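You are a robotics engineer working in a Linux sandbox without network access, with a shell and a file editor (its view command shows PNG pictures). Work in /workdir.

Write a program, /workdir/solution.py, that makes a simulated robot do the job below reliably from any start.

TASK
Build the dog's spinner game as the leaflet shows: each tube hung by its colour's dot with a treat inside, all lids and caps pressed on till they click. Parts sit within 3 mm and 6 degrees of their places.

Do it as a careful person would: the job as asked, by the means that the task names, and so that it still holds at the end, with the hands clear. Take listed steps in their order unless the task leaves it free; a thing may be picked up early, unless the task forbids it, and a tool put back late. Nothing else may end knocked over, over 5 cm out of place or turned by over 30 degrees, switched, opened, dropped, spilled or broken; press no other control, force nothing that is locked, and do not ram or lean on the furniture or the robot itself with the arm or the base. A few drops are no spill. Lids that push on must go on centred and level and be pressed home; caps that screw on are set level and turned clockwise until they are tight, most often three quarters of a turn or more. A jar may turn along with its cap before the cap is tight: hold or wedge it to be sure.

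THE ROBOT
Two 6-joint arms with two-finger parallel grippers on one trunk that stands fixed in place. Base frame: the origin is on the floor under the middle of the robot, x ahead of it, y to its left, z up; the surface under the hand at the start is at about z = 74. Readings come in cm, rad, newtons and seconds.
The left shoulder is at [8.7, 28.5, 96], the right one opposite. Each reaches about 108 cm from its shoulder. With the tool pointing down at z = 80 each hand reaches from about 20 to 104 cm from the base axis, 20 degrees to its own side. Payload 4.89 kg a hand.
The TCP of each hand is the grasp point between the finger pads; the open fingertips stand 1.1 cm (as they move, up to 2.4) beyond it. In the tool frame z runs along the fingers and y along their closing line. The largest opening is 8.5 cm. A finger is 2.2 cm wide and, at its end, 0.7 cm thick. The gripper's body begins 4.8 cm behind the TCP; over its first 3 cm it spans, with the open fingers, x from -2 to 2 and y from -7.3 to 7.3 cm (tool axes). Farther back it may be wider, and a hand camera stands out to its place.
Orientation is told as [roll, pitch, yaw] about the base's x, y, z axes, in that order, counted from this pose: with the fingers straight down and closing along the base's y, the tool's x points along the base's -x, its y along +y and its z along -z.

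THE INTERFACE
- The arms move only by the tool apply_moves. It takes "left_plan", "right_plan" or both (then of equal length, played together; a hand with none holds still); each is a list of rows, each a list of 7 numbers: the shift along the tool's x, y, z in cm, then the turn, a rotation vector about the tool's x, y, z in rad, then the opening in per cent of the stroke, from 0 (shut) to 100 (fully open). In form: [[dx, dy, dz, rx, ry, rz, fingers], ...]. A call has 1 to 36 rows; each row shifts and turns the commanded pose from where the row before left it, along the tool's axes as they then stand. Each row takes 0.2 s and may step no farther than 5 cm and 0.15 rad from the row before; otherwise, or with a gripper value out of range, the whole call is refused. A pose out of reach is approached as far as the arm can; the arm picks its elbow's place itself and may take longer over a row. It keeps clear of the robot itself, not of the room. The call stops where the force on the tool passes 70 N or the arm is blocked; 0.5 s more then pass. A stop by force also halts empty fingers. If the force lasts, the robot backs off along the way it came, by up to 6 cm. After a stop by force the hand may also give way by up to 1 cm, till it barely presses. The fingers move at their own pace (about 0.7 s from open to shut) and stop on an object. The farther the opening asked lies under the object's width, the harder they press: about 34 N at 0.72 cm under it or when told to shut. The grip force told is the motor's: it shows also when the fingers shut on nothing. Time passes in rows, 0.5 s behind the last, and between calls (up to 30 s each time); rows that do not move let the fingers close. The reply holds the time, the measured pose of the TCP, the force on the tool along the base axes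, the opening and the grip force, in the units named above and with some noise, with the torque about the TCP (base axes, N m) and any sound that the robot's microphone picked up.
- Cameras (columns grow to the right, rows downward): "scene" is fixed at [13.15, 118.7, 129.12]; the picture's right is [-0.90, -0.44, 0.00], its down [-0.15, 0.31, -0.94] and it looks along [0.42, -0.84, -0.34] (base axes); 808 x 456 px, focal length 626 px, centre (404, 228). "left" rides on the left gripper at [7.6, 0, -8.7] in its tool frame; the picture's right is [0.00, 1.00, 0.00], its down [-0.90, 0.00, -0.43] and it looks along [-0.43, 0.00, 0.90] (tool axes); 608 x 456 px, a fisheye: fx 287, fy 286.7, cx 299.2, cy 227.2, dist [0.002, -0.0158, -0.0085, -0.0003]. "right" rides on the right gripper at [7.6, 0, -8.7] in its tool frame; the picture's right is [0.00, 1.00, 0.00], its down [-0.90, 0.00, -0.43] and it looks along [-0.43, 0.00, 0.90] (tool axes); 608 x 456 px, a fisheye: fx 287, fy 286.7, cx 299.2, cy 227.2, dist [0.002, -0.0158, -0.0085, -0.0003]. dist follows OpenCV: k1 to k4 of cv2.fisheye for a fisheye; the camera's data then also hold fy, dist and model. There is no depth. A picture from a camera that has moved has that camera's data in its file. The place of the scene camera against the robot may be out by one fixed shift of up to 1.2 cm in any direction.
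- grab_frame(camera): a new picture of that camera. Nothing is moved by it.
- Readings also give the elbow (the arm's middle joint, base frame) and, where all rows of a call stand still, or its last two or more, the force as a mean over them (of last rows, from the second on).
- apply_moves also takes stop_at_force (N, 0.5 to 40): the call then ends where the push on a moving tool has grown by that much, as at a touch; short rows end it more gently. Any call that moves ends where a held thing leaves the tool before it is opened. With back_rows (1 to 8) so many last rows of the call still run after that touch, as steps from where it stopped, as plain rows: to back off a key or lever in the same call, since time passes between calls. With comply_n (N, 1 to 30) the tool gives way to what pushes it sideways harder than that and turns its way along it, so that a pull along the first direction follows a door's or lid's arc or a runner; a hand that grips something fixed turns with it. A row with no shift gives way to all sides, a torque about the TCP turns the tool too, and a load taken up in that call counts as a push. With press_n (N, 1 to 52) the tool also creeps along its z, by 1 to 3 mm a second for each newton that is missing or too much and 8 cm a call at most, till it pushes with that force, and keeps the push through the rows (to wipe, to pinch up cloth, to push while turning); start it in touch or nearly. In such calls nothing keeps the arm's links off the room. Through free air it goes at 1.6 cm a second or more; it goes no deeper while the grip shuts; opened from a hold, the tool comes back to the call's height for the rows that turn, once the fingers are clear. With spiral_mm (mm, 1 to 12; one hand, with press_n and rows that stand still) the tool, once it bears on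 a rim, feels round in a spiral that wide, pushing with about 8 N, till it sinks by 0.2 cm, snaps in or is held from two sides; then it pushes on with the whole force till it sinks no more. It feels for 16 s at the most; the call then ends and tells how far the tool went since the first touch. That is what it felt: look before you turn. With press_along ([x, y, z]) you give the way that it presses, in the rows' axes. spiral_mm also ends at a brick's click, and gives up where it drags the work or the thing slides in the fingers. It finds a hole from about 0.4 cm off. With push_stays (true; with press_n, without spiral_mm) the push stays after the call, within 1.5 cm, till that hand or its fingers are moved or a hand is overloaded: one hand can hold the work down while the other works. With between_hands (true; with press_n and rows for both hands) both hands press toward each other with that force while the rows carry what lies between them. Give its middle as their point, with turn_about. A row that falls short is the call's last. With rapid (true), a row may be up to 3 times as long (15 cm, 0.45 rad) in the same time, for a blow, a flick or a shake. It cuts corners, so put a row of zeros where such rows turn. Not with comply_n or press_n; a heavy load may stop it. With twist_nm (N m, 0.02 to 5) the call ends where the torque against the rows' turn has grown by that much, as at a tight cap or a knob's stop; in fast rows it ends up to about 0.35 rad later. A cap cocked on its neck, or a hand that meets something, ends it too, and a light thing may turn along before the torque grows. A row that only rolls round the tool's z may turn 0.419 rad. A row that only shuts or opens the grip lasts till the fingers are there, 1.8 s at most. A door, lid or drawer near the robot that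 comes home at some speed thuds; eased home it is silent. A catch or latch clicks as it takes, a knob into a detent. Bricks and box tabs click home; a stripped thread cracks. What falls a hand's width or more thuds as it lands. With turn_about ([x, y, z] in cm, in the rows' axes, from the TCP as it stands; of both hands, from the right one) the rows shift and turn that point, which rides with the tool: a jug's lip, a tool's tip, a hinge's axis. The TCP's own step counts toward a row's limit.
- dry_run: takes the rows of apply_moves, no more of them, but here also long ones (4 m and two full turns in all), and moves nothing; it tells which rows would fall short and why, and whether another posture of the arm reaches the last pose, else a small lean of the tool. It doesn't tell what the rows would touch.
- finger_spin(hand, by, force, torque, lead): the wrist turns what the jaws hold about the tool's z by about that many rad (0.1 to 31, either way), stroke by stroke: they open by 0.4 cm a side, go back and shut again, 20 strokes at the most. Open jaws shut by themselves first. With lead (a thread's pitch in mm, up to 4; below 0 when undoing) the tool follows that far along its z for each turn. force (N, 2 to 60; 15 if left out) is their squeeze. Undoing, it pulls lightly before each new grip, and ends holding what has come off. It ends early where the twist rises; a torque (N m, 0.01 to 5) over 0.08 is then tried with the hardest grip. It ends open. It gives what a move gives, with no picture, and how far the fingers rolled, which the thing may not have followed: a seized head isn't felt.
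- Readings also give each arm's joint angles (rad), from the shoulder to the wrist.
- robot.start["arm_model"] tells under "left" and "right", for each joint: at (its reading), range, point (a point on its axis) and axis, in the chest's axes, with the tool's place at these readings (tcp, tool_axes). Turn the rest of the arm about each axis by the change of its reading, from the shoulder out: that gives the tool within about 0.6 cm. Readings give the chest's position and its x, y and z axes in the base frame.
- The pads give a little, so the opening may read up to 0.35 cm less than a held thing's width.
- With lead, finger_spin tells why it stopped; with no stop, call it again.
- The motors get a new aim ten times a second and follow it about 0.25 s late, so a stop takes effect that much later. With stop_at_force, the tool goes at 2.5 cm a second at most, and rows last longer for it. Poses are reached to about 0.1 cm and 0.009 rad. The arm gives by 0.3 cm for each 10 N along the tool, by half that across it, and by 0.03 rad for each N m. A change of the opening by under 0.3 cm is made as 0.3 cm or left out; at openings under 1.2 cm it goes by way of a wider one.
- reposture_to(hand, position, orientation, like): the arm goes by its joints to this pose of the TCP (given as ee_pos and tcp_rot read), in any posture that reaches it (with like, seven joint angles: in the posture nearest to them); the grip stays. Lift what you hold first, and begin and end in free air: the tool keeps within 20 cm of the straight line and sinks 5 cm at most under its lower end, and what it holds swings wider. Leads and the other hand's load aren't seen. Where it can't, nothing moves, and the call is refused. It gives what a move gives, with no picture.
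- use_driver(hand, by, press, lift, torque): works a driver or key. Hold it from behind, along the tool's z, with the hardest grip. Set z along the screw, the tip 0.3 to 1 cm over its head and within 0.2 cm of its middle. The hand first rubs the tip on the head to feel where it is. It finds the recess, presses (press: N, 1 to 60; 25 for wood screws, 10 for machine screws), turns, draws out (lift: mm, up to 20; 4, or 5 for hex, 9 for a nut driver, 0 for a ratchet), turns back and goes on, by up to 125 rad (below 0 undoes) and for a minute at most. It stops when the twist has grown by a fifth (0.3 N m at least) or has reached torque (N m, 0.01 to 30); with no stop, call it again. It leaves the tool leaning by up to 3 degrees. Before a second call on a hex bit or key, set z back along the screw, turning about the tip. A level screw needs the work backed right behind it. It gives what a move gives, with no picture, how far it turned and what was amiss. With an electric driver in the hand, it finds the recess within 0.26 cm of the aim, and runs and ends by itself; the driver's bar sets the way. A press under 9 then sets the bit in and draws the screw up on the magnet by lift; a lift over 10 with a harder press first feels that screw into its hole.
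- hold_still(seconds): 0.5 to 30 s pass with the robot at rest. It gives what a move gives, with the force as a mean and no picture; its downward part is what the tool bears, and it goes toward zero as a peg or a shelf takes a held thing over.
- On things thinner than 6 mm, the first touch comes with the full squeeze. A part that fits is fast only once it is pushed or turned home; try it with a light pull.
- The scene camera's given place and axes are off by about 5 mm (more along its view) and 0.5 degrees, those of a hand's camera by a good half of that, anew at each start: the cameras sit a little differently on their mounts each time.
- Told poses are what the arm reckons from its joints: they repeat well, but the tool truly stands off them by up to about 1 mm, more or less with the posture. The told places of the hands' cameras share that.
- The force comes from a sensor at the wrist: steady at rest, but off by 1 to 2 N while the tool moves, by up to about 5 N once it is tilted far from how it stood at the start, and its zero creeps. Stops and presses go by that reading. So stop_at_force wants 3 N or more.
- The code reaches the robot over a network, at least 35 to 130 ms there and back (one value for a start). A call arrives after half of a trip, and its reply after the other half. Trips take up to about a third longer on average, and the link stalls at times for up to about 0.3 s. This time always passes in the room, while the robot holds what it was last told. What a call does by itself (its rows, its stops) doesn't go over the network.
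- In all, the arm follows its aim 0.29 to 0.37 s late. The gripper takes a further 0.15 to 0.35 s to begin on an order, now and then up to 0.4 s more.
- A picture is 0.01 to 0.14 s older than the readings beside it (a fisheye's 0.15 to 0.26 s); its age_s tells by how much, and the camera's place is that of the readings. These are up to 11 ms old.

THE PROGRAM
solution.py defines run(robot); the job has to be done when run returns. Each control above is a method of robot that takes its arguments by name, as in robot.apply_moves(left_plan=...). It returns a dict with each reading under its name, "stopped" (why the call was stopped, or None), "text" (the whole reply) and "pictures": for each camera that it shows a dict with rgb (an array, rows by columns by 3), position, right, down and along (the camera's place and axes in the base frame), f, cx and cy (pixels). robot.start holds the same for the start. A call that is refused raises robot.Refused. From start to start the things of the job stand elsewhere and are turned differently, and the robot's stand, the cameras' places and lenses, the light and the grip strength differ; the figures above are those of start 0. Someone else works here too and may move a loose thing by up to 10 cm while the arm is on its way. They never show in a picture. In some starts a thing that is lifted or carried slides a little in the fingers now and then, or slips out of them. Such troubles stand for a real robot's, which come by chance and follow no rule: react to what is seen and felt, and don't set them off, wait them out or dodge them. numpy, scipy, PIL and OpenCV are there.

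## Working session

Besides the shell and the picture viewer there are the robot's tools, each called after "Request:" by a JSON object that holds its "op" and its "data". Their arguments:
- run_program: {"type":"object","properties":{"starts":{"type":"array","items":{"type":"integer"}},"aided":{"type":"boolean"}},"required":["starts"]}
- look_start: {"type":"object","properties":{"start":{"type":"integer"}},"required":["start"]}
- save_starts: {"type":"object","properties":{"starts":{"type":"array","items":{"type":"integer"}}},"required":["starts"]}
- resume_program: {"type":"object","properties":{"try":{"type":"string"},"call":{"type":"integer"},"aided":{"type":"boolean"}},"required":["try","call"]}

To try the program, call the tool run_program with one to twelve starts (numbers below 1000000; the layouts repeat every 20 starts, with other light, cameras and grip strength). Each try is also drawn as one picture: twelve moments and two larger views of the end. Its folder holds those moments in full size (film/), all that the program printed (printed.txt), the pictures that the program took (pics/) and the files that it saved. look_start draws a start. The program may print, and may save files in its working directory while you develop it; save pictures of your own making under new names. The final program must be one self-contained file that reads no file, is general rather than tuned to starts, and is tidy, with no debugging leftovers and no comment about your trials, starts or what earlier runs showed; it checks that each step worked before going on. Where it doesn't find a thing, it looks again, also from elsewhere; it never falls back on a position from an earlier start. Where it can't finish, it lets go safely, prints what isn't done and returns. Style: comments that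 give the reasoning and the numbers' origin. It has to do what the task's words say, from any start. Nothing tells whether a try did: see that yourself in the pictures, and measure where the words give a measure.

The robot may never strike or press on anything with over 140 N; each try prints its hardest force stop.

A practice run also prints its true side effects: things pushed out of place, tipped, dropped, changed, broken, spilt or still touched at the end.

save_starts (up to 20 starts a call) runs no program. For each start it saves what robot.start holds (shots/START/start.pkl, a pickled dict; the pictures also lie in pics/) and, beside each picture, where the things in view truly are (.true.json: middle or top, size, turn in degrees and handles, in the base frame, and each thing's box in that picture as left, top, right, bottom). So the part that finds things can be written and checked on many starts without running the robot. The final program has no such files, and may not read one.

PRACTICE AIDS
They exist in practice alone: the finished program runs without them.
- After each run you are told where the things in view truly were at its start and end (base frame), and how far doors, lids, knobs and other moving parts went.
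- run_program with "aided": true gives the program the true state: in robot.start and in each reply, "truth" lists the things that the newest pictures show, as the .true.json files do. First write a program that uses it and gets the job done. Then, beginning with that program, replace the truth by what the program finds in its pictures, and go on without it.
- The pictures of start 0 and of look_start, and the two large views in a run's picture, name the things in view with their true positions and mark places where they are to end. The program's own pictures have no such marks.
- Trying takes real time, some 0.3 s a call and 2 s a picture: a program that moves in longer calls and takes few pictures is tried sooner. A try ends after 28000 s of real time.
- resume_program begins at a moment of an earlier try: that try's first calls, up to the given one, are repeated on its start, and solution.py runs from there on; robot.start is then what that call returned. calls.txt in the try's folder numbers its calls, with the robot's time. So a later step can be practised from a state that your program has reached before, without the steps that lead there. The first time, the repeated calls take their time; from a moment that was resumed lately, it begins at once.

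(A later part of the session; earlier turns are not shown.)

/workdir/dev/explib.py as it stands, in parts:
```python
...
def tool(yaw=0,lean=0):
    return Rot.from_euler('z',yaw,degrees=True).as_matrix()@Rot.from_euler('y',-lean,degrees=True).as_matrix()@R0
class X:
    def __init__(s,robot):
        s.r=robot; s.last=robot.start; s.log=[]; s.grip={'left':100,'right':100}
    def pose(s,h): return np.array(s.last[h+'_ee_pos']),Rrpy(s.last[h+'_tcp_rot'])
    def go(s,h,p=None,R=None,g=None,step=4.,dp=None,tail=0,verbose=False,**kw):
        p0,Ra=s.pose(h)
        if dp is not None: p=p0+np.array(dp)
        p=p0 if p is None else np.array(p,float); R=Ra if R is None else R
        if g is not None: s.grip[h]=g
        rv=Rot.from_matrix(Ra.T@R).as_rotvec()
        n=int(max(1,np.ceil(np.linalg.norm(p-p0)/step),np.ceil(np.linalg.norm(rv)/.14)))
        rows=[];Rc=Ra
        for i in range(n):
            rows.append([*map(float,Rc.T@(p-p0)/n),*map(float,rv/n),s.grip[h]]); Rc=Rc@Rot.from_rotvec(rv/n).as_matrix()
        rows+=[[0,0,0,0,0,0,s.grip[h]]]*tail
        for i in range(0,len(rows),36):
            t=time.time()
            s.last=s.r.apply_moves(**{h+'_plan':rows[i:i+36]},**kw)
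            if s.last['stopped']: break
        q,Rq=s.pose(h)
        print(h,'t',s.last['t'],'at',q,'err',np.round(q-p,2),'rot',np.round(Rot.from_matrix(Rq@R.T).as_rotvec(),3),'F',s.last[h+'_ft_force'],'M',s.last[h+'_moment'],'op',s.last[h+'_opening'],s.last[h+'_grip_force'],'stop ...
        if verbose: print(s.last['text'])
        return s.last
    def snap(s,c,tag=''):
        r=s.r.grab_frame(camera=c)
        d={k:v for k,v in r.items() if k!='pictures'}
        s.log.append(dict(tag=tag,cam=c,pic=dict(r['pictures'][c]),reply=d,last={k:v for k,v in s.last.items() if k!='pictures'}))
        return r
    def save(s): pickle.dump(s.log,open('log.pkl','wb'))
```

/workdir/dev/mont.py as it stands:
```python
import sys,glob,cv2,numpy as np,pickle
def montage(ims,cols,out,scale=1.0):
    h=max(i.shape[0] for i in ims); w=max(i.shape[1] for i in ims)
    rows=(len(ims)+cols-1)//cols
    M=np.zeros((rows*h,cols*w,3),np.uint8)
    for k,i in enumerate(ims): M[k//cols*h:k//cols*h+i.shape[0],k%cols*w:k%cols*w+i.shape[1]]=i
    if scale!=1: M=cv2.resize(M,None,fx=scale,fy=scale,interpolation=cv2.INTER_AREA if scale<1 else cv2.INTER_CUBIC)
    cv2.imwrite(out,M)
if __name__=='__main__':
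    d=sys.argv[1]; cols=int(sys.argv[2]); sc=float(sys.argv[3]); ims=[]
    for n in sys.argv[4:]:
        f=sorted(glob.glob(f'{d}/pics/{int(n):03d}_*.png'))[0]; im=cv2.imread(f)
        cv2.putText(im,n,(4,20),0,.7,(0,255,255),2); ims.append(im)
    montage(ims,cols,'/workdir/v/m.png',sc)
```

View /workdir/v/m.png

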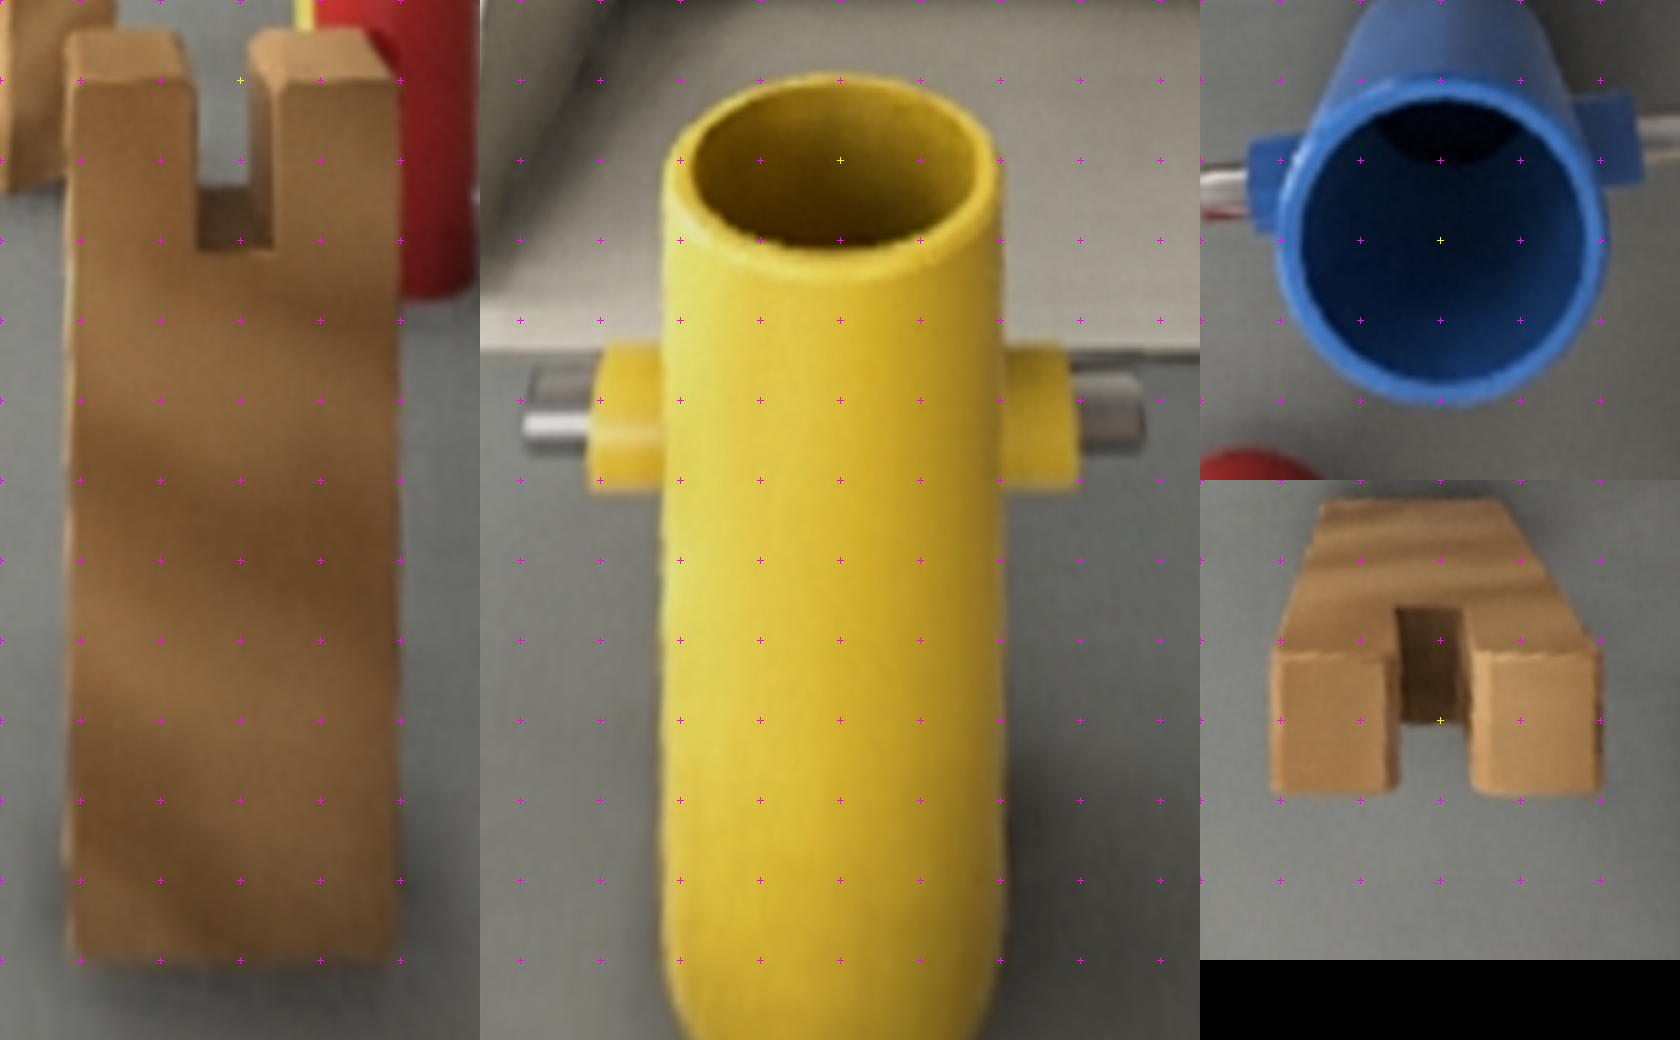

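```bash
cd /workdir; python3 - <<'E'
s=open('dev/explib.py').read()
s=s.replace(",list(s.last.get('pictures',{})),round(time.time()-t,1))",",extra(s.last))")
s=s.replace("class X:","""KNOWN=('t:','left_','right_','chest','left joints','right joints')
def extra(r): return [l for l in r['text'].split('\\n') if not l.startswith(KNOWN)],[k for k in r if not k.startswith(('left','right','chest')) and k not in('t','text','stopped','truth','pictures')]
class X:""")
open('dev/explib.py','w').write(s)
E
cat dev/explib.py > solution.py; cat >> solution.py <<'E'
def run(robot):
    x=X(robot)
    x.go('right',[58,-16,95],tool(2))
    for d in [0,0,0,.02,.02,.02,.05,.05,-.05,-.05,.1,-.1,0,0,1,0,-1,0]:
        x.last=robot.apply_moves(right_plan=[[0,d,0,0,0,0,100]]); print(d,x.last['right_ee_pos'],x.last['right_tcp_rot'])
    B={'right':(np.array([72.879,5.326]),-93.85),'left':(np.array([72.914,5.497]),-93.9)}
    def at(h,u,z): 
        c,a=B[h]; a=np.radians(a); return np.array([c[0]+u*np.cos(a),c[1]+u*np.sin(a),z])
    def fine(h,p,R):
        for _ in range(2): x.go(h,p,R)
    h='right'
    for (px,py,yaw),u in [((57.3,-16.55,-88),11.7),((57.2,-25.38,-9),3.9)]:
        print('POST')
        R=tool(yaw+90); x.go(h,[px,py,92],R,g=45); fine(h,[px,py,89],R); x.snap(h,'pre'); x.go(h,[px,py,83.6],R); x.go(h,g=0); x.snap(h,'held0')
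        x.go(h,[px,py,97],R); R=tool(-3.85); x.go(h,at(h,u,97),R); x.go(h,at(h,u,89),R); x.snap(h,'hover'); fine(h,at(h,u,86.6),R)
        x.go(h,at(h,u,82.6),R,stop_at_force=5,step=.5); x.snap(h,'touch')
        x.go(h,at(h,u,82.6),R,stop_at_force=30,step=.3,verbose=u>5); x.snap(h,'in')
        x.go(h,g=45); x.go(h,dp=[0,0,10]); x.snap(h,'after')
    print('TUBE')
    R=tool(97); x.go(h,[63.7,-17.15,95],R,g=80); fine(h,[63.7,-17.15,87],R); x.snap(h,'pre'); x.go(h,[63.7,-17.15,81.7],R); x.go(h,g=0); x.snap(h,'held0')
    x.go(h,[63.7,-17.15,96],R); R=tool(86.15); x.go(h,at(h,7.8,96),R); x.snap(h,'hover'); fine(h,at(h,7.8,89),R); x.snap(h,'hover')
    x.go(h,at(h,7.8,84),R,stop_at_force=4,step=.5); x.snap(h,'touch'); x.go(h,g=75); x.snap(h,'open'); x.go(h,dp=[0,0,8]); x.snap(h,'after')
    print('TREAT')
    R=tool(0); x.go(h,[59.8,11.95,95],R,g=50); x.go(h,[59.8,11.95,76.8],R); x.go(h,g=22); x.go(h,g=22); x.snap(h,'held0')
    x.go(h,[59.8,11.95,95],R); x.go(h,at(h,7.8,95),R); x.snap(h,'hover'); x.go(h,at(h,7.8,90),R); x.go(h,g=40,tail=3); x.go(h,dp=[0,0,6]); x.snap(h,'after'); x.go(h,at(h,7.8,96)+[7,0,0]); x.snap(h,'after')
    x.go(h,[55,-45,102],R)
    h='left'; print('LID')
    R=tool(-90); x.go(h,[61.35,39.3,84],R,g=78); x.go(h,[61.35,39.3,76.45],R); x.go(h,g=0); x.snap(h,'held0')
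    x.go(h,[61.35,39.3,97],R); R=tool(-93.9); x.go(h,at(h,7.8,97),R); x.snap(h,'hover'); fine(h,at(h,7.8,90.5),R); x.snap(h,'hover')
    x.go(h,at(h,7.8,87),R,stop_at_force=4,step=.3); x.snap(h,'touch')
    for f in (10,15,15): x.go(h,dp=[0,0,-2],stop_at_force=f,step=.1)
    x.snap(h,'in'); x.go(h,g=75); x.go(h,dp=[0,0,8]); x.snap(h,'after')
    print('CAP')
    R=tool(-64); x.go(h,[64.45,29.3,97],R,g=78); x.go(h,[64.45,29.3,76.45],R); x.go(h,g=0); x.snap(h,'held0')
    x.go(h,[64.45,29.3,97],R); R=tool(-93.9); x.go(h,at(h,3.9,97),R); x.snap(h,'hover'); fine(h,at(h,3.9,91),R); x.snap(h,'hover')
    x.go(h,at(h,3.9,85),R,stop_at_force=4,step=.3); x.snap(h,'touch')
    for f in (10,15,15): x.go(h,dp=[0,0,-2],stop_at_force=f,step=.1)
    x.snap(h,'in'); x.go(h,g=75); x.go(h,dp=[0,0,8]); x.snap(h,'after')
    x.go(h,at(h,7.8,93)+[-3,0,0],tool(0,30)); x.snap(h,'after')
    x.save()
E
```

```text
(no output)
```

Request:
{"op": "run_program", "data": {"starts": [0], "aided": true}}

```text
start 0: the program ran to its end; ended at 158 s after 133 calls; force stops 0; side effects: none; picture: runs/005_start0/film.png
truly, at the start (base frame, cm): spinner board middle [72.8, 5.4, 75.3], turned -94.0 degrees; forked post middle [57.3, -16.5, 79.6], turned -88.0 degrees; forked post middle [80.1, -42.0, 79.6], turned -4.0 degrees; forked post middle [76.9, -30.9, 79.6], turned 133.0 degrees; forked post middle [57.2, -25.3, 79.6], turned -9.0 degrees; red tube middle [73.4, -21.1, 78.6], turned 23.0 degrees; treat ball middle [88.4, -0.9, 75.1], turned 159.0 degrees; yellow tube middle [86.0, -20.9, 78.6], turned 90.0 degrees; treat ball middle [54.1, 30.1, 75.1], turned -176.0 degrees; blue tube middle [63.7, -17.1, 78.6], turned 97.0 degrees; treat ball middle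 [59.8, 12.0, 75.1], turned -76.0 degrees; post cap middle [81.7, 32.5, 74.8], turned 71.0 degrees; post cap middle [83.6, 26.4, 74.8], turned -123.0 degrees; post cap middle [72.3, 25.5, 74.8], turned -76.0 degrees; post cap middle [64.4, 29.2, 74.8], turned -64.0 degrees; tube lid middle [61.3, 39.2, 74.7], turned -6.0 degrees
truly, at the end (base frame, cm): spinner board middle [72.8, 5.4, 75.3], turned -94.0 degrees; forked post middle [72.1, -6.3, 80.6], turned -94.0 degrees; forked post middle [80.1, -42.0, 79.6], turned -4.0 degrees; forked post middle [76.9, -30.9, 79.6], turned 133.0 degrees; forked post middle [72.6, 1.5, 80.6], turned -94.0 degrees; red tube middle [73.4, -21.1, 78.6], turned 23.0 degrees; treat ball middle [88.4, -0.9, 75.1], turned 159.0 degrees; yellow tube middle [86.0, -20.9, 78.6], turned 90.0 degrees; treat ball middle [54.1, 30.1, 75.1], turned -176.0 degrees; blue tube middle [72.3, -2.4, 83.0], turned 86.0 degrees; post cap middle [81.7, 32.5, 74.8], turned 71.0 degrees; post cap middle [83.6, 26.4, 74.8], turned -123.0 degrees; post cap middle [72.3, 25.5, 74.8], turned -76.0 degrees; post cap middle [72.7, 1.4, 86.2], turned -94.0 degrees; tube lid middle [72.6, -2.4, 87.4], turned -10.0 degrees; tube lid middle [70.3, 44.7, 74.7], turned 61.0 degrees
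 stop None ([], [])
left t 144.3 at [72.66  1.6  87.8 ] err [ 0.01 -0.01  2.8 ] rot [-0.002  0.    -0.003] F [-0.1, 0.0, 1.4] M [0.06, -0.02, 0.0] op 4.9 33.9 stop stopped in row 13 (left hand): the force on the tool changed by as much as was asked; the commanded pose now lies on the row's line, as far along as the tool got (["stopped in row 13 (left hand): the force on the tool changed by as much as was asked; the commanded pose now lies on the row's line, as far along as the tool got"], ['stopped in row 13 (left hand)'])
left t 146.6 at [72.68  1.61 87.79] err [0.02 0.01 1.99] rot [0. 0. 0.] F [-0.7, -0.1, 2.2] M [0.05, -0.07, 0.0] op 4.9 33.5 stop stopped in row 8 (left hand): the force on the tool changed by as much as was asked; the commanded pose now lies on the row's line, as far along as the tool got (["stopped in row 8 (left hand): the force on the tool changed by as much as was asked; the commanded pose now lies on the row's line, as far along as the tool got"], ['stopped in row 8 (left hand)'])
left t 149.3 at [72.66  1.61 87.79] err [-0.02  0.    2.  ] rot [-0.    -0.006 -0.001] F [-0.3, -0.2, 2.1] M [0.07, -0.05, -0.01] op 4.9 34.1 stop stopped in row 10 (left hand): the force on the tool changed by as much as was asked; the commanded pose now lies on the row's line, as far along as the tool got (["stopped in row 10 (left hand): the force on the tool changed by as much as was asked; the commanded pose now lies on the row's line, as far along as the tool got"], ['stopped in row 10 (left hand)'])
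left t 151.9 at [72.7   1.58 87.79] err [ 0.04 -0.03  2.  ] rot [0.002 0.006 0.001] F [-0.7, -0.4, 1.9] M [0.12, -0.03, 0.0] op 4.9 33.7 stop stopped in row 10 (left hand): the force on the tool changed by as much as was asked; the commanded pose now lies on the row's line, as far along as the tool got (["stopped in row 10 (left hand): the force on the tool changed by as much as was asked; the commanded pose now lies on the row's line, as far along as the tool got"], ['stopped in row 10 (left hand)'])
left t 153.3 at [72.65  1.64 87.73] err [-0.05  0.06 -0.06] rot [0. 0. 0.] F [-0.3, -0.8, -0.1] M [0.11, -0.05, -0.03] op 6.44 0.1 stop None ([], [])
left t 154.5 at [72.63  1.66 95.69] err [-0.02  0.02 -0.04] rot [0. 0. 0.] F [-0.2, -0.5, -0.3] M [0.06, -0.01, -0.02] op 6.44 0.2 stop None ([], [])
left t 158.1 at [69.36 -2.29 93.02] err [-0.02 -0.01  0.02] rot [-0.003  0.001 -0.002] F [-1.0, -1.3, 0.2] M [0.13, -0.09, 0.02] op 6.44 0.1 stop None ([], [])
```

```bash
cd /workdir; grep -v -E "^(left_|right_|chest|t:)" runs/005_start0/printed.txt | sed -E 's/ rot \[[^]]*\]//; s/ M \[[^]]*\]//; s/stop None \(\[\], \[\]\)//; s/ +/ /g; s/^(right|left) t //' | cut -c1-330
```

```text
1.3 at [ 57.98 -15.94 95.01] err [-0.02 0.06 0.01] F [0.3, 0.1, 0.4] op 8.53 0.0 
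0 [57.96, -15.97, 94.96] [0.002, 0.0, 0.035]
0 [57.96, -15.97, 94.96] [0.002, 0.001, 0.035]
0 [57.96, -15.97, 94.96] [0.002, 0.0, 0.035]
0.02 [57.96, -15.97, 94.96] [0.002, 0.0, 0.035]
0.02 [57.96, -15.97, 94.96] [0.002, 0.0, 0.035]
0.02 [57.96, -15.97, 94.96] [0.002, 0.0, 0.035]
0.05 [58.01, -15.86, 94.97] [0.002, 0.001, 0.035]
0.05 [58.01, -15.86, 94.97] [0.002, 0.0, 0.035]
-0.05 [58.01, -15.86, 94.97] [0.002, 0.001, 0.035]
-0.05 [58.01, -15.86, 94.97] [0.002, 0.0, 0.035]
0.1 [58.01, -15.86, 94.97] [0.002, 0.0, 0.035]
-0.1 [58.01, -15.86, 94.97] [0.002, 0.0, 0.035]
0 [58.01, -15.86, 94.97] [0.002, 0.001, 0.035]
0 [58.01, -15.86, 94.97] [0.002, 0.0, 0.035]
1 [57.89, -14.9, 94.95] [0.002, 0.002, 0.037]
0 [57.9, -14.92, 94.95] [0.002, 0.0, 0.035]
-1 [57.97, -15.9, 94.99] [0.003, 0.0, 0.035]
0 [57.96, -15.9, 94.97] [0.002, 0.0, 0.035]
POST
20.0 at [ 57.3 -16.54 92. ] err [0. 0.01 0. ] F [-0.1, -0.2, 0.5] op 3.82 0.0 
21.0 at [ 57.29 -16.55 88.99] err [-0.01 0. -0.01] F [-0.2, -0.2, 0.3] op 3.82 0.1 
21.9 at [ 57.29 -16.55 88.99] err [-0.01 0. -0.01] F [-0.4, -0.3, 0.5] op 3.82 0.1 
23.2 at [ 57.35 -16.62 83.64] err [ 0.05 -0.07 0.04] F [-0.1, -0.1, 0.2] op 3.82 0.0 
24.7 at [ 57.35 -16.62 83.62] err [ 0. 0. -0.02] F [0.0, -0.2, 0.2] op 1.8 33.7 
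26.4 at [ 57.28 -16.56 97.08] err [-0.02 -0.01 0.08] F [-0.3, -0.3, -0.8] op 1.8 33.9 
28.1 at [72.04 -6.28 97.03] err [-0.05 0.07 0.03] F [-0.6, -0.3, -0.5] op 1.8 33.5 
29.5 at [72.14 -6.4 89.02] err [ 0.05 -0.05 0.02] F [-0.3, -0.2, 0.0] op 1.8 33.7 
30.5 at [72.06 -6.38 86.58] err [-0.03 -0.03 -0.02] F [-0.3, -0.2, -0.1] op 1.8 34.4 
31.5 at [72.05 -6.37 86.59] err [-0.04 -0.02 -0.01] F [-0.2, -0.3, -0.1] op 1.8 33.9 
33.4 at [72.1 -6.33 84.62] err [0.01 0.02 2.02] F [-0.4, 0.0, 1.3] op 1.8 34.1 stop stopped in row 7 (right hand): the force on the tool changed by as much as was asked; the commanded pose now lies on the row's line, as far along as the tool got (["stopped in row 7 (right hand): the force on the tool changed by as much as was as
35.6 at [72.22 -6.32 84.06] err [0.13 0.03 1.46] F [-4.1, -1.8, 28.3] op 1.8 33.7 
right joints allow a turn about the tool's z of: [2.618, -3.316]
37.5 at [72.29 -6.29 83.95] err [ 0.07 0.03 -0.11] F [-0.1, -0.1, 0.7] op 3.82 0.0 
38.8 at [72.21 -6.31 92.61] err [-0.08 -0.02 -1.34] F [-0.3, -0.5, 0.0] op 3.82 0.0 
POST
41.8 at [ 57.17 -25.38 92.04] err [-0.03 0. 0.04] F [-0.3, -0.3, 1.0] op 3.82 0.1 
42.8 at [ 57.23 -25.38 89. ] err [0.03 0. 0. ] F [-0.2, -0.3, 0.8] op 3.82 0.1 
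43.7 at [ 57.23 -25.37 89. ] err [0.03 0.01 0. ] F [-0.1, 0.0, 0.7] op 3.82 0.1 
45.0 at [ 57.18 -25.38 83.58] err [-0.02 0. -0.02] F [-0.4, -0.2, 0.4] op 3.82 0.1 
46.5 at [ 57.17 -25.39 83.59] err [-0.01 -0.01 0.01] F [-0.3, -0.3, 0.4] op 1.8 33.2 
48.1 at [ 57.12 -25.34 97.01] err [-0.08 0.04 0.01] F [-0.3, 0.1, -0.6] op 1.8 33.9 
51.2 at [72.67 1.49 96.9 ] err [ 0.05 0.06 -0.1 ] F [-0.2, -0.5, -0.5] op 1.8 33.8 
52.3 at [72.57 1.45 89. ] err [-0.05 0.02 0. ] F [0.0, -0.4, 0.1] op 1.8 33.8 
53.4 at [72.64 1.41 86.66] err [ 0.02 -0.02 0.06] F [-0.3, -0.6, -0.2] op 1.8 33.6 
54.3 at [72.64 1.39 86.64] err [ 0.02 -0.04 0.04] F [-0.3, -0.3, 0.0] op 1.8 33.5 
55.6 at [72.61 1.43 86.04] err [-0.01 -0. 3.44] F [-0.4, 0.9, -1.0] op 1.8 34.2 stop stopped in row 3 (right hand): the force on the tool changed by as much as was asked; the commanded pose now lies on the row's line, as far along as the tool got (["stopped in row 3 (right hand): the force on the tool changed by as much as was a
58.8 at [72.71 1.48 84.05] err [0.09 0.05 1.45] F [-7.3, -2.7, 27.7] op 1.8 33.8 
61.1 at [72.72 1.48 84.06] err [0.01 0. 0.01] F [0.0, 0.1, 0.7] op 3.82 0.0 
62.5 at [72.77 1.39 92.66] err [ 0.05 -0.09 -1.4 ] F [-0.2, -0.1, 0.1] op 3.82 0.1 
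TUBE
65.9 at [ 63.71 -17.16 94.96] err [ 0.01 -0.01 -0.04] F [-0.3, -0.3, 0.0] op 6.8 0.0 
67.0 at [ 63.68 -17.16 87.02] err [-0.02 -0.01 0.02] F [0.0, -0.4, 0.4] op 6.8 0.1 
68.0 at [ 63.67 -17.17 87.02] err [-0.03 -0.02 0.02] F [-0.4, -0.1, 0.4] op 6.8 0.1 
69.2 at [ 63.7 -17.07 81.71] err [0. 0.08 0.01] F [-0.3, -0.3, 0.5] op 6.8 0.1 
70.8 at [ 63.71 -17.09 81.69] err [ 0.01 -0.02 -0.02] F [-0.3, -0.5, 0.7] op 4.21 33.5 
72.4 at [ 63.75 -17.16 96.04] err [ 0.05 -0.01 0.04] F [-0.3, 0.2, 0.0] op 4.21 33.8 
74.2 at [72.38 -2.48 95.9 ] err [ 0.02 -0.02 -0.1 ] F [-0.2, -0.5, -0.6] op 4.21 33.6 
75.4 at [72.42 -2.48 89.05] err [ 0.06 -0.02 0.05] F [-0.3, 0.0, 0.0] op 4.21 33.7 
76.3 at [72.31 -2.46 89.04] err [-0.05 -0. 0.04] F [-0.2, -0.4, 0.2] op 4.21 34.5 
78.7 at [72.31 -2.47 86.08] err [-0.05 -0.01 2.08] F [-0.7, -0.9, 1.6] op 4.21 33.9 stop stopped in row 9 (right hand): the force on the tool changed by as much as was asked; the commanded pose now lies on the row's line, as far along as the tool got (["stopped in row 9 (right hand): the force on the tool changed by as much as w
80.1 at [72.31 -2.47 86.08] err [0. 0. 0.] F [-0.5, -0.5, 0.4] op 6.41 0.0 
81.4 at [72.3 -2.49 94.08] err [-0.01 -0.02 0. ] F [-0.6, 0.0, 0.1] op 6.41 0.0 
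TREAT
84.6 at [59.75 11.97 95.07] err [-0.05 0.02 0.07] F [0.0, -0.8, 0.4] op 4.28 0.0 
86.3 at [59.77 11.95 76.8 ] err [-0.03 0. 0. ] F [-0.2, 0.3, 0.6] op 4.28 0.1 
87.8 at [59.77 11.94 76.78] err [ 0. -0.01 -0.02] F [-0.4, 0.0, 0.7] op 2.12 4.1 
88.8 at [59.77 11.94 76.79] err [0. 0. 0.01] F [0.0, 0.2, 0.4] op 2.12 4.7 
90.6 at [59.8 11.95 95.02] err [0. 0. 0.02] F [-0.4, -0.6, -0.4] op 2.12 4.8 
92.4 at [72.36 -2.4 95.02] err [0. 0.06 0.02] F [-0.5, 0.3, 0.0] op 2.12 4.9 
93.6 at [72.4 -2.41 90.01] err [0.04 0.05 0.01] F [-0.3, 0.0, 1.5] op 2.12 4.0 
95.5 at [72.4 -2.41 90.01] err [0. 0. 0.] F [-0.3, -0.1, 0.2] op 3.38 0.0 stop None (['heard: thud'], ['heard'])
96.7 at [72.34 -2.45 95.93] err [-0.06 -0.04 -0.08] F [-0.1, -0.1, 0.0] op 3.46 0.1 
97.9 at [79.39 -2.48 96.08] err [ 0.03 -0.02 0.08] F [-0.6, -0.1, 0.4] op 3.46 0.0 
101.3 at [ 55.05 -45.05 101.82] err [ 0.05 -0.05 -0.18] F [-0.1, 0.3, 0.3] op 3.46 0.0 
LID
104.5 at [61.37 39.31 83.96] err [ 0.02 0.01 -0.04] F [-0.4, -0.6, 0.3] op 6.62 0.0 
105.6 at [61.37 39.29 76.45] err [ 0.02 -0.01 0. ] F [-0.4, -1.2, 0.1] op 6.62 0.0 
107.7 at [61.36 39.31 76.44] err [-0.01 0.02 -0.01] F [-0.4, -0.6, 0.5] op 4.9 33.8 
109.7 at [61.37 39.31 97.06] err [0.02 0.01 0.06] F [-0.1, -0.6, 0.0] op 4.9 33.9 
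112.6 at [72.31 -2.41 97.04] err [-0.07 -0.13 0.04] F [-0.2, -0.6, 0.0] op 4.9 33.6 
113.8 at [72.36 -2.17 90.47] err [-0.02 0.11 -0.03] F [-0.5, -0.4, 0.0] op 4.9 33.5 
114.8 at [72.36 -2.31 90.46] err [-0.02 -0.03 -0.04] F [0.3, -0.3, 0.0] op 4.9 33.1 
116.9 at [72.34 -2.33 89.15] err [-0.04 -0.05 2.15] F [-0.2, -0.8, 1.2] op 4.9 33.3 stop stopped in row 7 (left hand): the force on the tool changed by as much as was asked; the commanded pose now lies on the row's line, as far along as the tool got (["stopped in row 7 (left hand): the force on the tool changed by as much as was
119.1 at [72.38 -2.37 89.14] err [ 0.04 -0.04 1.99] F [-0.4, -0.5, 2.2] op 4.9 33.1 stop stopped in row 8 (left hand): the force on the tool changed by as much as was asked; the commanded pose now lies on the row's line, as far along as the tool got (["stopped in row 8 (left hand): the force on the tool changed by as much as was
122.0 at [72.43 -2.36 89.14] err [0.05 0.01 2. ] F [-0.5, -0.8, 2.5] op 4.9 33.5 stop stopped in row 11 (left hand): the force on the tool changed by as much as was asked; the commanded pose now lies on the row's line, as far along as the tool got (["stopped in row 11 (left hand): the force on the tool changed by as much as was 
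124.8 at [72.44 -2.36 89.14] err [0.01 0. 2. ] F [-0.7, -0.5, 2.2] op 4.9 33.0 stop stopped in row 11 (left hand): the force on the tool changed by as much as was asked; the commanded pose now lies on the row's line, as far along as the tool got (["stopped in row 11 (left hand): the force on the tool changed by as much as was as
126.4 at [72.41 -2.27 89.03] err [-0.03 0.09 -0.11] F [-0.1, -0.6, 0.3] op 6.41 0.0 
127.5 at [72.46 -2.38 97.08] err [ 0.05 -0.11 0.05] F [-0.5, -0.5, -0.3] op 6.41 0.0 
CAP
130.3 at [64.48 29.36 97.11] err [0.03 0.06 0.11] F [0.3, -1.1, 0.1] op 6.7 0.1 
132.3 at [64.46 29.47 76.48] err [0.01 0.17 0.03] F [0.1, 0.4, 0.3] op 6.7 0.0 
134.4 at [64.46 29.47 76.46] err [ 0. 0. -0.02] F [0.1, 0.1, 0.7] op 4.9 33.4 
136.4 at [64.44 29.25 96.96] err [-0.01 -0.05 -0.04] F [0.1, -0.2, -0.4] op 4.9 34.0 
138.9 at [72.74 1.55 97.05] err [ 0.09 -0.06 0.05] F [-0.1, -0.3, -0.4] op 4.9 33.9 
140.1 at [72.74 1.65 91.03] err [0.09 0.04 0.03] F [-0.7, -0.1, 0.4] op 4.9 33.6 
141.0 at [72.63 1.62 90.97] err [-0.02 0.01 -0.03] F [-0.2, -0.4, 0.0] op 4.9 34.0 
144.3 at [72.66 1.6 87.8 ] err [ 0.01 -0.01 2.8 ] F [-0.1, 0.0, 1.4] op 4.9 33.9 stop stopped in row 13 (left hand): the force on the tool changed by as much as was asked; the commanded pose now lies on the row's line, as far along as the tool got (["stopped in row 13 (left hand): the force on the tool changed by as much as was 
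146.6 at [72.68 1.61 87.79] err [0.02 0.01 1.99] F [-0.7, -0.1, 2.2] op 4.9 33.5 stop stopped in row 8 (left hand): the force on the tool changed by as much as was asked; the commanded pose now lies on the row's line, as far along as the tool got (["stopped in row 8 (left hand): the force on the tool changed by as much as was as
149.3 at [72.66 1.61 87.79] err [-0.02 0. 2. ] F [-0.3, -0.2, 2.1] op 4.9 34.1 stop stopped in row 10 (left hand): the force on the tool changed by as much as was asked; the commanded pose now lies on the row's line, as far along as the tool got (["stopped in row 10 (left hand): the force on the tool changed by as much as was as
151.9 at [72.7 1.58 87.79] err [ 0.04 -0.03 2. ] F [-0.7, -0.4, 1.9] op 4.9 33.7 stop stopped in row 10 (left hand): the force on the tool changed by as much as was asked; the commanded pose now lies on the row's line, as far along as the tool got (["stopped in row 10 (left hand): the force on the tool changed by as much as was 
153.3 at [72.65 1.64 87.73] err [-0.05 0.06 -0.06] F [-0.3, -0.8, -0.1] op 6.44 0.1 
154.5 at [72.63 1.66 95.69] err [-0.02 0.02 -0.04] F [-0.2, -0.5, -0.3] op 6.44 0.2 
158.1 at [69.36 -2.29 93.02] err [-0.02 -0.01 0.02] F [-1.0, -1.3, 0.2] op 6.44 0.1 
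```

```bash
cd /workdir; python3 - <<'E'
import pickle,cv2,sys
sys.path.insert(0,'dev')
from mont import montage
L=pickle.load(open('runs/005_start0/log.pkl','rb'))
print([(i,l['tag']) for i,l in enumerate(L)])
ims=[]
for i in [6,7,8,10,13,14,15,18,19,20,22,24,25,27,30,31,33,35]:
    im=L[i]['pic']['rgb'][60:400,150:450,::-1].copy(); cv2.putText(im,str(i),(4,20),0,.7,(0,255,255),2); ims.append(im)
montage(ims,6,'v/m.png')
E
grep -n -E " (11[0-9]|12[0-9]|14[0-9])\.[0-9] s" runs/005_start0/calls.txt | cut -d: -f2 | tr '\n' ';'
```

```text
[(0, 'pre'), (1, 'held0'), (2, 'hover'), (3, 'touch'), (4, 'in'), (5, 'after'), (6, 'pre'), (7, 'held0'), (8, 'hover'), (9, 'touch'), (10, 'in'), (11, 'after'), (12, 'pre'), (13, 'held0'), (14, 'hover'), (15, 'hover'), (16, 'touch'), (17, 'open'), (18, 'after'), (19, 'held0'), (20, 'hover'), (21, 'after'), (22, 'after'), (23, 'held0'), (24, 'hover'), (25, 'hover'), (26, 'touch'), (27, 'in'), (28, 'after'), (29, 'held0'), (30, 'hover'), (31, 'hover'), (32, 'touch'), (33, 'in'), (34, 'after'), (35, 'after')]
99 112.6 s apply_moves;100 112.7 s grab_frame;101 113.8 s apply_moves;102 114.8 s apply_moves;103 114.8 s grab_frame;104 116.9 s apply_moves;105 117.0 s grab_frame;106 119.1 s apply_moves;107 122.0 s apply_moves;108 124.8 s apply_moves;109 124.8 s grab_frame;110 126.4 s apply_moves;111 127.5 s apply_moves;112 127.8 s grab_frame;120 140.1 s apply_moves;121 141.0 s apply_moves;122 141.1 s grab_frame;123 144.3 s apply_moves;124 144.5 s grab_frame;125 146.6 s apply_moves;126 149.3 s apply_moves;
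```

View /workdir/v/m.png

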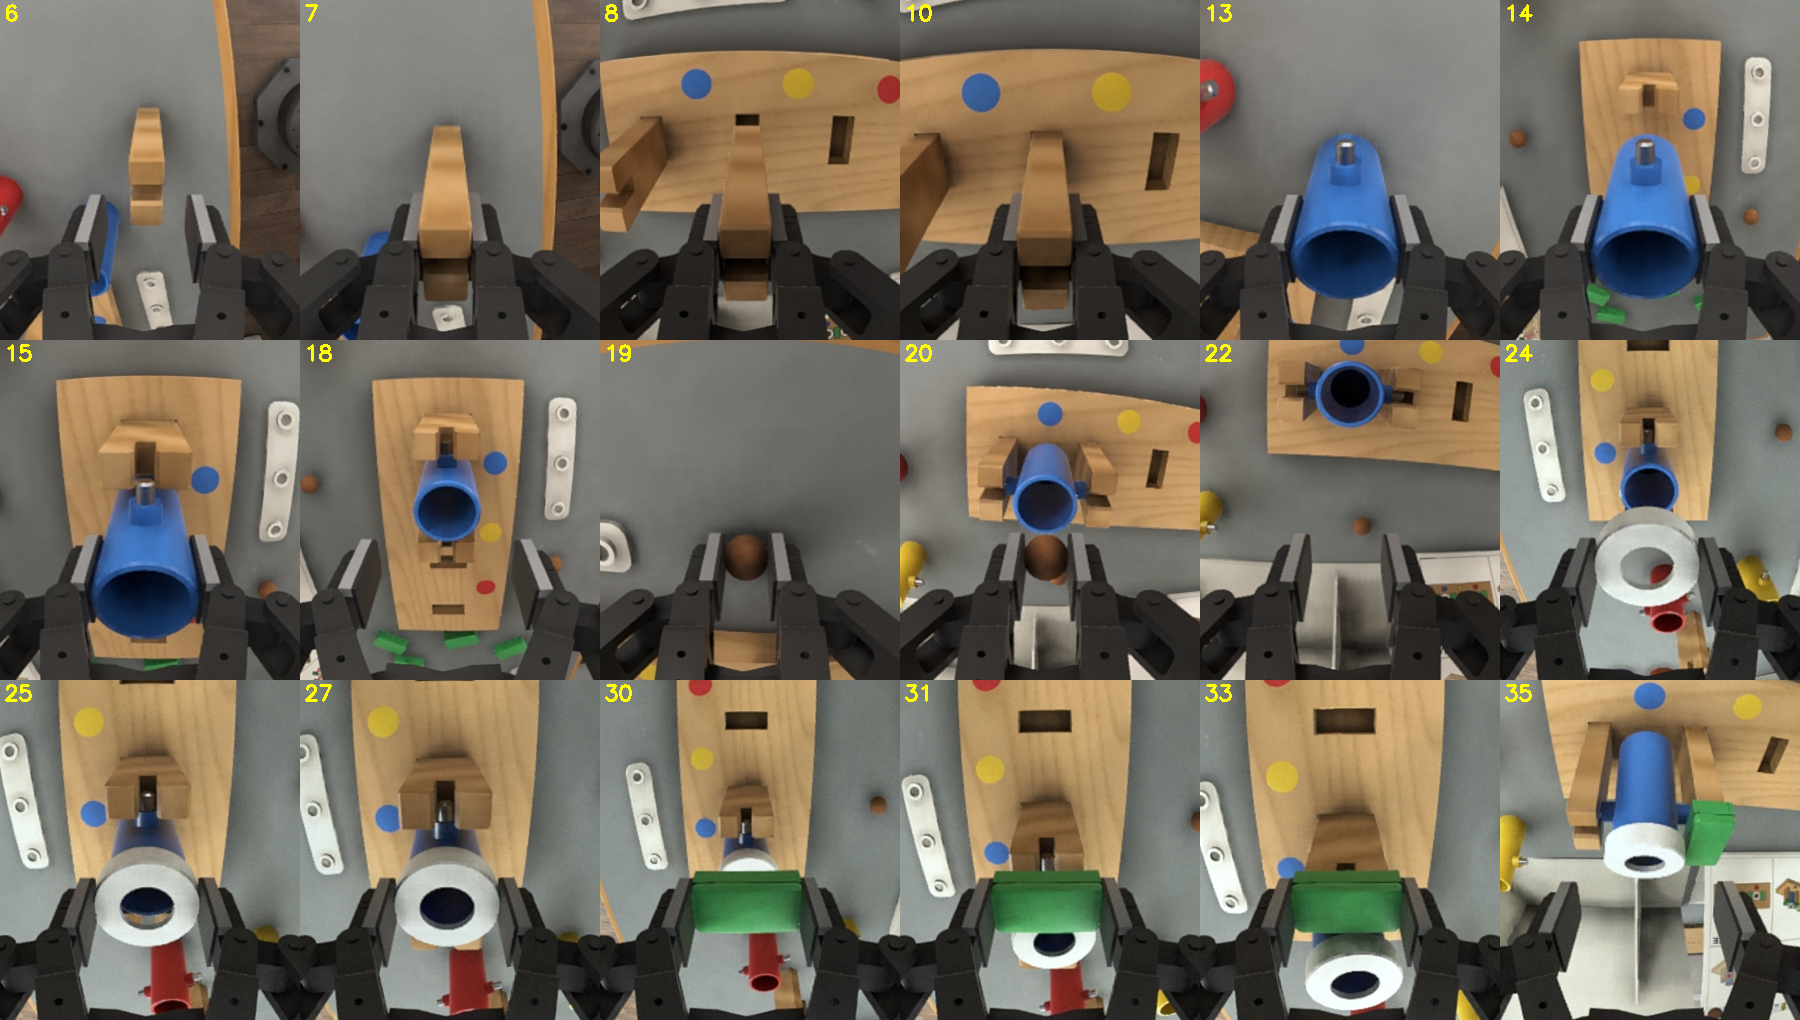

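```bash
cd /workdir; python3 - <<'E'
s=open('dev/explib.py').read()
a=s.index("        print(h,'t'"); b=s.index("        if verbose")
s=s[:a]+"        print(s.last['t'],q,'F',s.last[h+'_ft_force'],'op',s.last[h+'_opening'],s.last[h+'_grip_force'],[l[:230] for l in extra(s.last)[0]] or '')\n"+s[b:]
open('dev/explib.py','w').write(s)
E
cat dev/explib.py > solution.py; cat >> solution.py <<'E'
def run(robot):
    x=X(robot); h='left'
    B={'right':(np.array([72.879,5.326]),-93.85),'left':(np.array([72.914,5.497]),-93.9)}
    def at(h,u,z): 
        c,a=B[h]; a=np.radians(a); return np.array([c[0]+u*np.cos(a),c[1]+u*np.sin(a),z])
    def tr(): print([(t['name'],t['centre'],t['tilt'],t['foot_top_z']) for t in x.snap(h)['truth'] if t['centre'][2]>82])
    x.go(h,at(h,7.8,95),tool(-3.9),g=30); x.go(h,at(h,7.8,91.5),tool(-3.9)); tr()
    x.go(h,dp=[0,0,-2],stop_at_force=4,step=.3)
    for f in (10,15,20,25,30,35,40,45,50):
        x.go(h,press_n=f,tail=5); print('   ',f,x.last.get('left_mean force'),x.last.get('heard'))
    x.go(h,dp=[0,0,4]); tr()
    x.go(h,at(h,3.9,94),tool(-93.9),g=0); x.go(h,at(h,3.9,90.5),tool(-93.9))
    x.go(h,dp=[0,0,-2],stop_at_force=4,step=.3)
    for i in range(12):
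        x.last=robot.apply_moves(left_plan=[[0,0,.15,0,0,0,0]]+[[0]*7]*2); print(x.last['left_ee_pos'],x.last['left_mean force'],x.last.get('heard'),x.last['stopped'])
        if x.last['left_mean force'][2]>48: break
    x.go(h,dp=[0,0,6]); tr()
    x.save()
E
```

```text
(no output)
```

Request:
{"op": "resume_program", "data": {"try": "runs/005_start0", "call": 131, "aided": true}}

```text
start 0: the program ran to its end; ended at 203 s after 32 calls; force stops 0; side effects: none; picture: runs/006_start0/film.png
truly, at the start (base frame, cm): spinner board middle [72.8, 5.4, 75.3], turned -94.0 degrees; forked post middle [57.3, -16.5, 79.6], turned -88.0 degrees; forked post middle [80.1, -42.0, 79.6], turned -4.0 degrees; forked post middle [76.9, -30.9, 79.6], turned 133.0 degrees; forked post middle [57.2, -25.3, 79.6], turned -9.0 degrees; red tube middle [73.4, -21.1, 78.6], turned 23.0 degrees; treat ball middle [88.4, -0.9, 75.1], turned 159.0 degrees; yellow tube middle [86.0, -20.9, 78.6], turned 90.0 degrees; treat ball middle [54.1, 30.1, 75.1], turned -176.0 degrees; blue tube middle [63.7, -17.1, 78.6], turned 97.0 degrees; treat ball middle [59.8, 12.0, 75.1], turned -76.0 degrees; post cap middle [81.7, 32.5, 74.8], turned 71.0 degrees; post cap middle [83.6, 26.4, 74.8], turned -123.0 degrees; post cap middle [72.3, 25.5, 74.8], turned -76.0 degrees; post cap middle [64.4, 29.2, 74.8], turned -64.0 degrees; tube lid middle [61.3, 39.2, 74.7], turned -6.0 degrees
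truly, at the end (base frame, cm): spinner board middle [72.9, 5.4, 75.3], turned -94.0 degrees; forked post middle [72.1, -6.3, 80.6], turned -94.0 degrees; forked post middle [80.1, -42.0, 79.6], turned -4.0 degrees; forked post middle [76.9, -30.9, 79.6], turned 133.0 degrees; forked post middle [72.6, 1.4, 80.6], turned -94.0 degrees; red tube middle [73.4, -21.1, 78.6], turned 23.0 degrees; treat ball middle [88.4, -0.9, 75.1], turned 159.0 degrees; yellow tube middle [86.0, -20.9, 78.6], turned 90.0 degrees; treat ball middle [54.1, 30.1, 75.1], turned -176.0 degrees; blue tube middle [72.5, -2.5, 83.0], turned 85.0 degrees; post cap middle [81.7, 32.5, 74.8], turned 71.0 degrees; post cap middle [83.6, 26.4, 74.8], turned -123.0 degrees; post cap middle [72.3, 25.5, 74.8], turned -76.0 degrees; post cap middle [72.6, 1.4, 86.0], turned -94.0 degrees; tube lid middle [72.1, -2.5, 87.3], turned -11.0 degrees; tube lid middle [70.3, 44.7, 74.7], turned 61.0 degrees
"stopped in row 6 (left hand): the force on the tool changed by as much as was asked; the commanded pose now lies on the row's line, as far along as the tool got"]
162.7 [72.37 -2.26 90.56] F [-3.4, 0.2, 10.2] op 2.52 0.0 
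    10 [-2.81, 0.24, 8.33] None
164.6 [72.4  -2.3  90.51] F [-4.8, 0.4, 14.3] op 2.56 0.5 
    15 [-4.61, 0.4, 13.75] None
166.6 [72.35 -2.33 90.47] F [-5.9, 0.5, 19.7] op 2.56 1.3 
    20 [-5.76, 0.55, 18.85] None
168.5 [72.33 -2.35 90.4 ] F [-6.8, 1.1, 24.7] op 2.59 2.0 ['heard: snap']
    25 [-6.74, 0.91, 24.01] snap
170.5 [72.38 -2.37 90.4 ] F [-5.5, 1.1, 28.5] op 2.59 2.9 
    30 [-5.96, 0.98, 28.45] None
173.4 [72.38 -2.33 90.3 ] F [-5.7, 1.4, 33.8] op 3.02 5.2 
    35 [-6.28, 1.27, 34.17] None
175.3 [72.41 -2.33 90.38] F [-7.3, 1.2, 41.0] op 2.48 4.1 
    40 [-7.04, 1.42, 39.23] None
177.2 [72.42 -2.35 90.37] F [-8.3, 2.1, 44.8] op 2.52 5.4 
    45 [-7.99, 1.91, 44.11] None
179.2 [72.39 -2.36 90.36] F [-8.4, 2.4, 49.2] op 2.52 5.9 
    50 [-8.3, 2.33, 48.84] None
180.1 [72.49 -2.3  91.58] F [-0.2, -0.3, -0.6] op 2.38 0.0 ['stopped in row 1 (left hand): the held thing left the tool; the commanded pose is now the measured one']
[('blue tube', [72.4, -2.5, 83.0], 4, [78.3, 87.7]), ('post cap', [72.6, 1.4, 86.2], 0, [85.3, 87.0]), ('tube lid', [72.1, -2.5, 87.3], 4, [86.4, 88.2])]
183.3 [72.64  1.6  93.97] F [-0.3, -0.8, 0.1] op 0.0 27.6 
184.2 [72.65  1.59 90.53] F [0.2, -0.1, 0.5] op 0.0 28.1 
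186.1 [72.65  1.61 89.37] F [-0.3, -0.2, 0.9] op 0.0 25.2 ["stopped in row 6 (left hand): the force on the tool changed by as much as was asked; the commanded pose now lies on the row's line, as far along as the tool got"]
[72.66, 1.61, 89.36] [-0.39, -0.14, 3.85] None None
[72.68, 1.59, 89.35] [-0.74, -0.04, 6.21] None None
[72.67, 1.65, 89.35] [-0.4, -0.71, 7.89] None None
[72.7, 1.61, 89.34] [-1.36, -0.26, 11.58] None None
[72.7, 1.64, 89.37] [-1.19, -0.6, 13.44] None None
[72.72, 1.6, 89.36] [-1.58, -0.19, 17.23] None None
[72.69, 1.59, 89.36] [-0.72, -0.37, 18.84] None None
[72.74, 1.61, 89.35] [-1.86, -0.37, 22.34] None None
[72.73, 1.56, 89.34] [-1.41, -0.17, 24.4] None None
[72.7, 1.53, 89.24] [-2.82, 0.11, 26.5] snap None
[72.72, 1.54, 89.23] [-3.83, 0.52, 27.99] None None
[72.73, 1.53, 89.23] [-4.56, 0.66, 31.36] None None
203.3 [72.69  1.58 93.57] F [-0.7, -0.2, -0.4] op 0.0 27.4 
[('blue tube', [72.5, -2.5, 83.0], 6, [78.2, 87.8]), ('post cap', [72.6, 1.4, 86.0], 0, [85.2, 86.9]), ('tube lid', [72.1, -2.5, 87.3], 6, [86.3, 88.3])]
```

```bash
cd /workdir; tail -2 runs/006_start0/calls.txt; cat dev/explib.py > solution.py; cat >> solution.py <<'E'
def run(robot):
    x=X(robot); h='left'
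    B={'right':(np.array([72.879,5.326]),-93.85),'left':(np.array([72.914,5.497]),-93.9)}
    def at(h,u,z): 
        c,a=B[h]; a=np.radians(a); return np.array([c[0]+u*np.cos(a),c[1]+u*np.sin(a),z])
    def tr(): print([(t['name'][:4],t['centre'],t['tilt']) for t in x.snap(h)['truth'] if t['centre'][2]>82 and 'tube' in t['name']])
    R=tool(-93.9); x.go(h,at(h,7.8,95),R,g=80);x.go(h,at(h,7.8,95),R,g=80); tr()
    for s in (5,15,30): robot.hold_still(seconds=s); tr()
    for dx in (0,.25,0):
        x.go(h,at(h,7.8,89)+[dx,0,0],R); x.go(h,g=0); tr(); x.go(h,g=56); x.go(h,g=62);x.go(h,g=80); tr(); x.go(h,at(h,7.8,95),R); tr()
        for s in (5,15,30): robot.hold_still(seconds=s); tr()
    x.save()
E
```

```text
162 203.3 s apply_moves
163 203.4 s grab_frame
```

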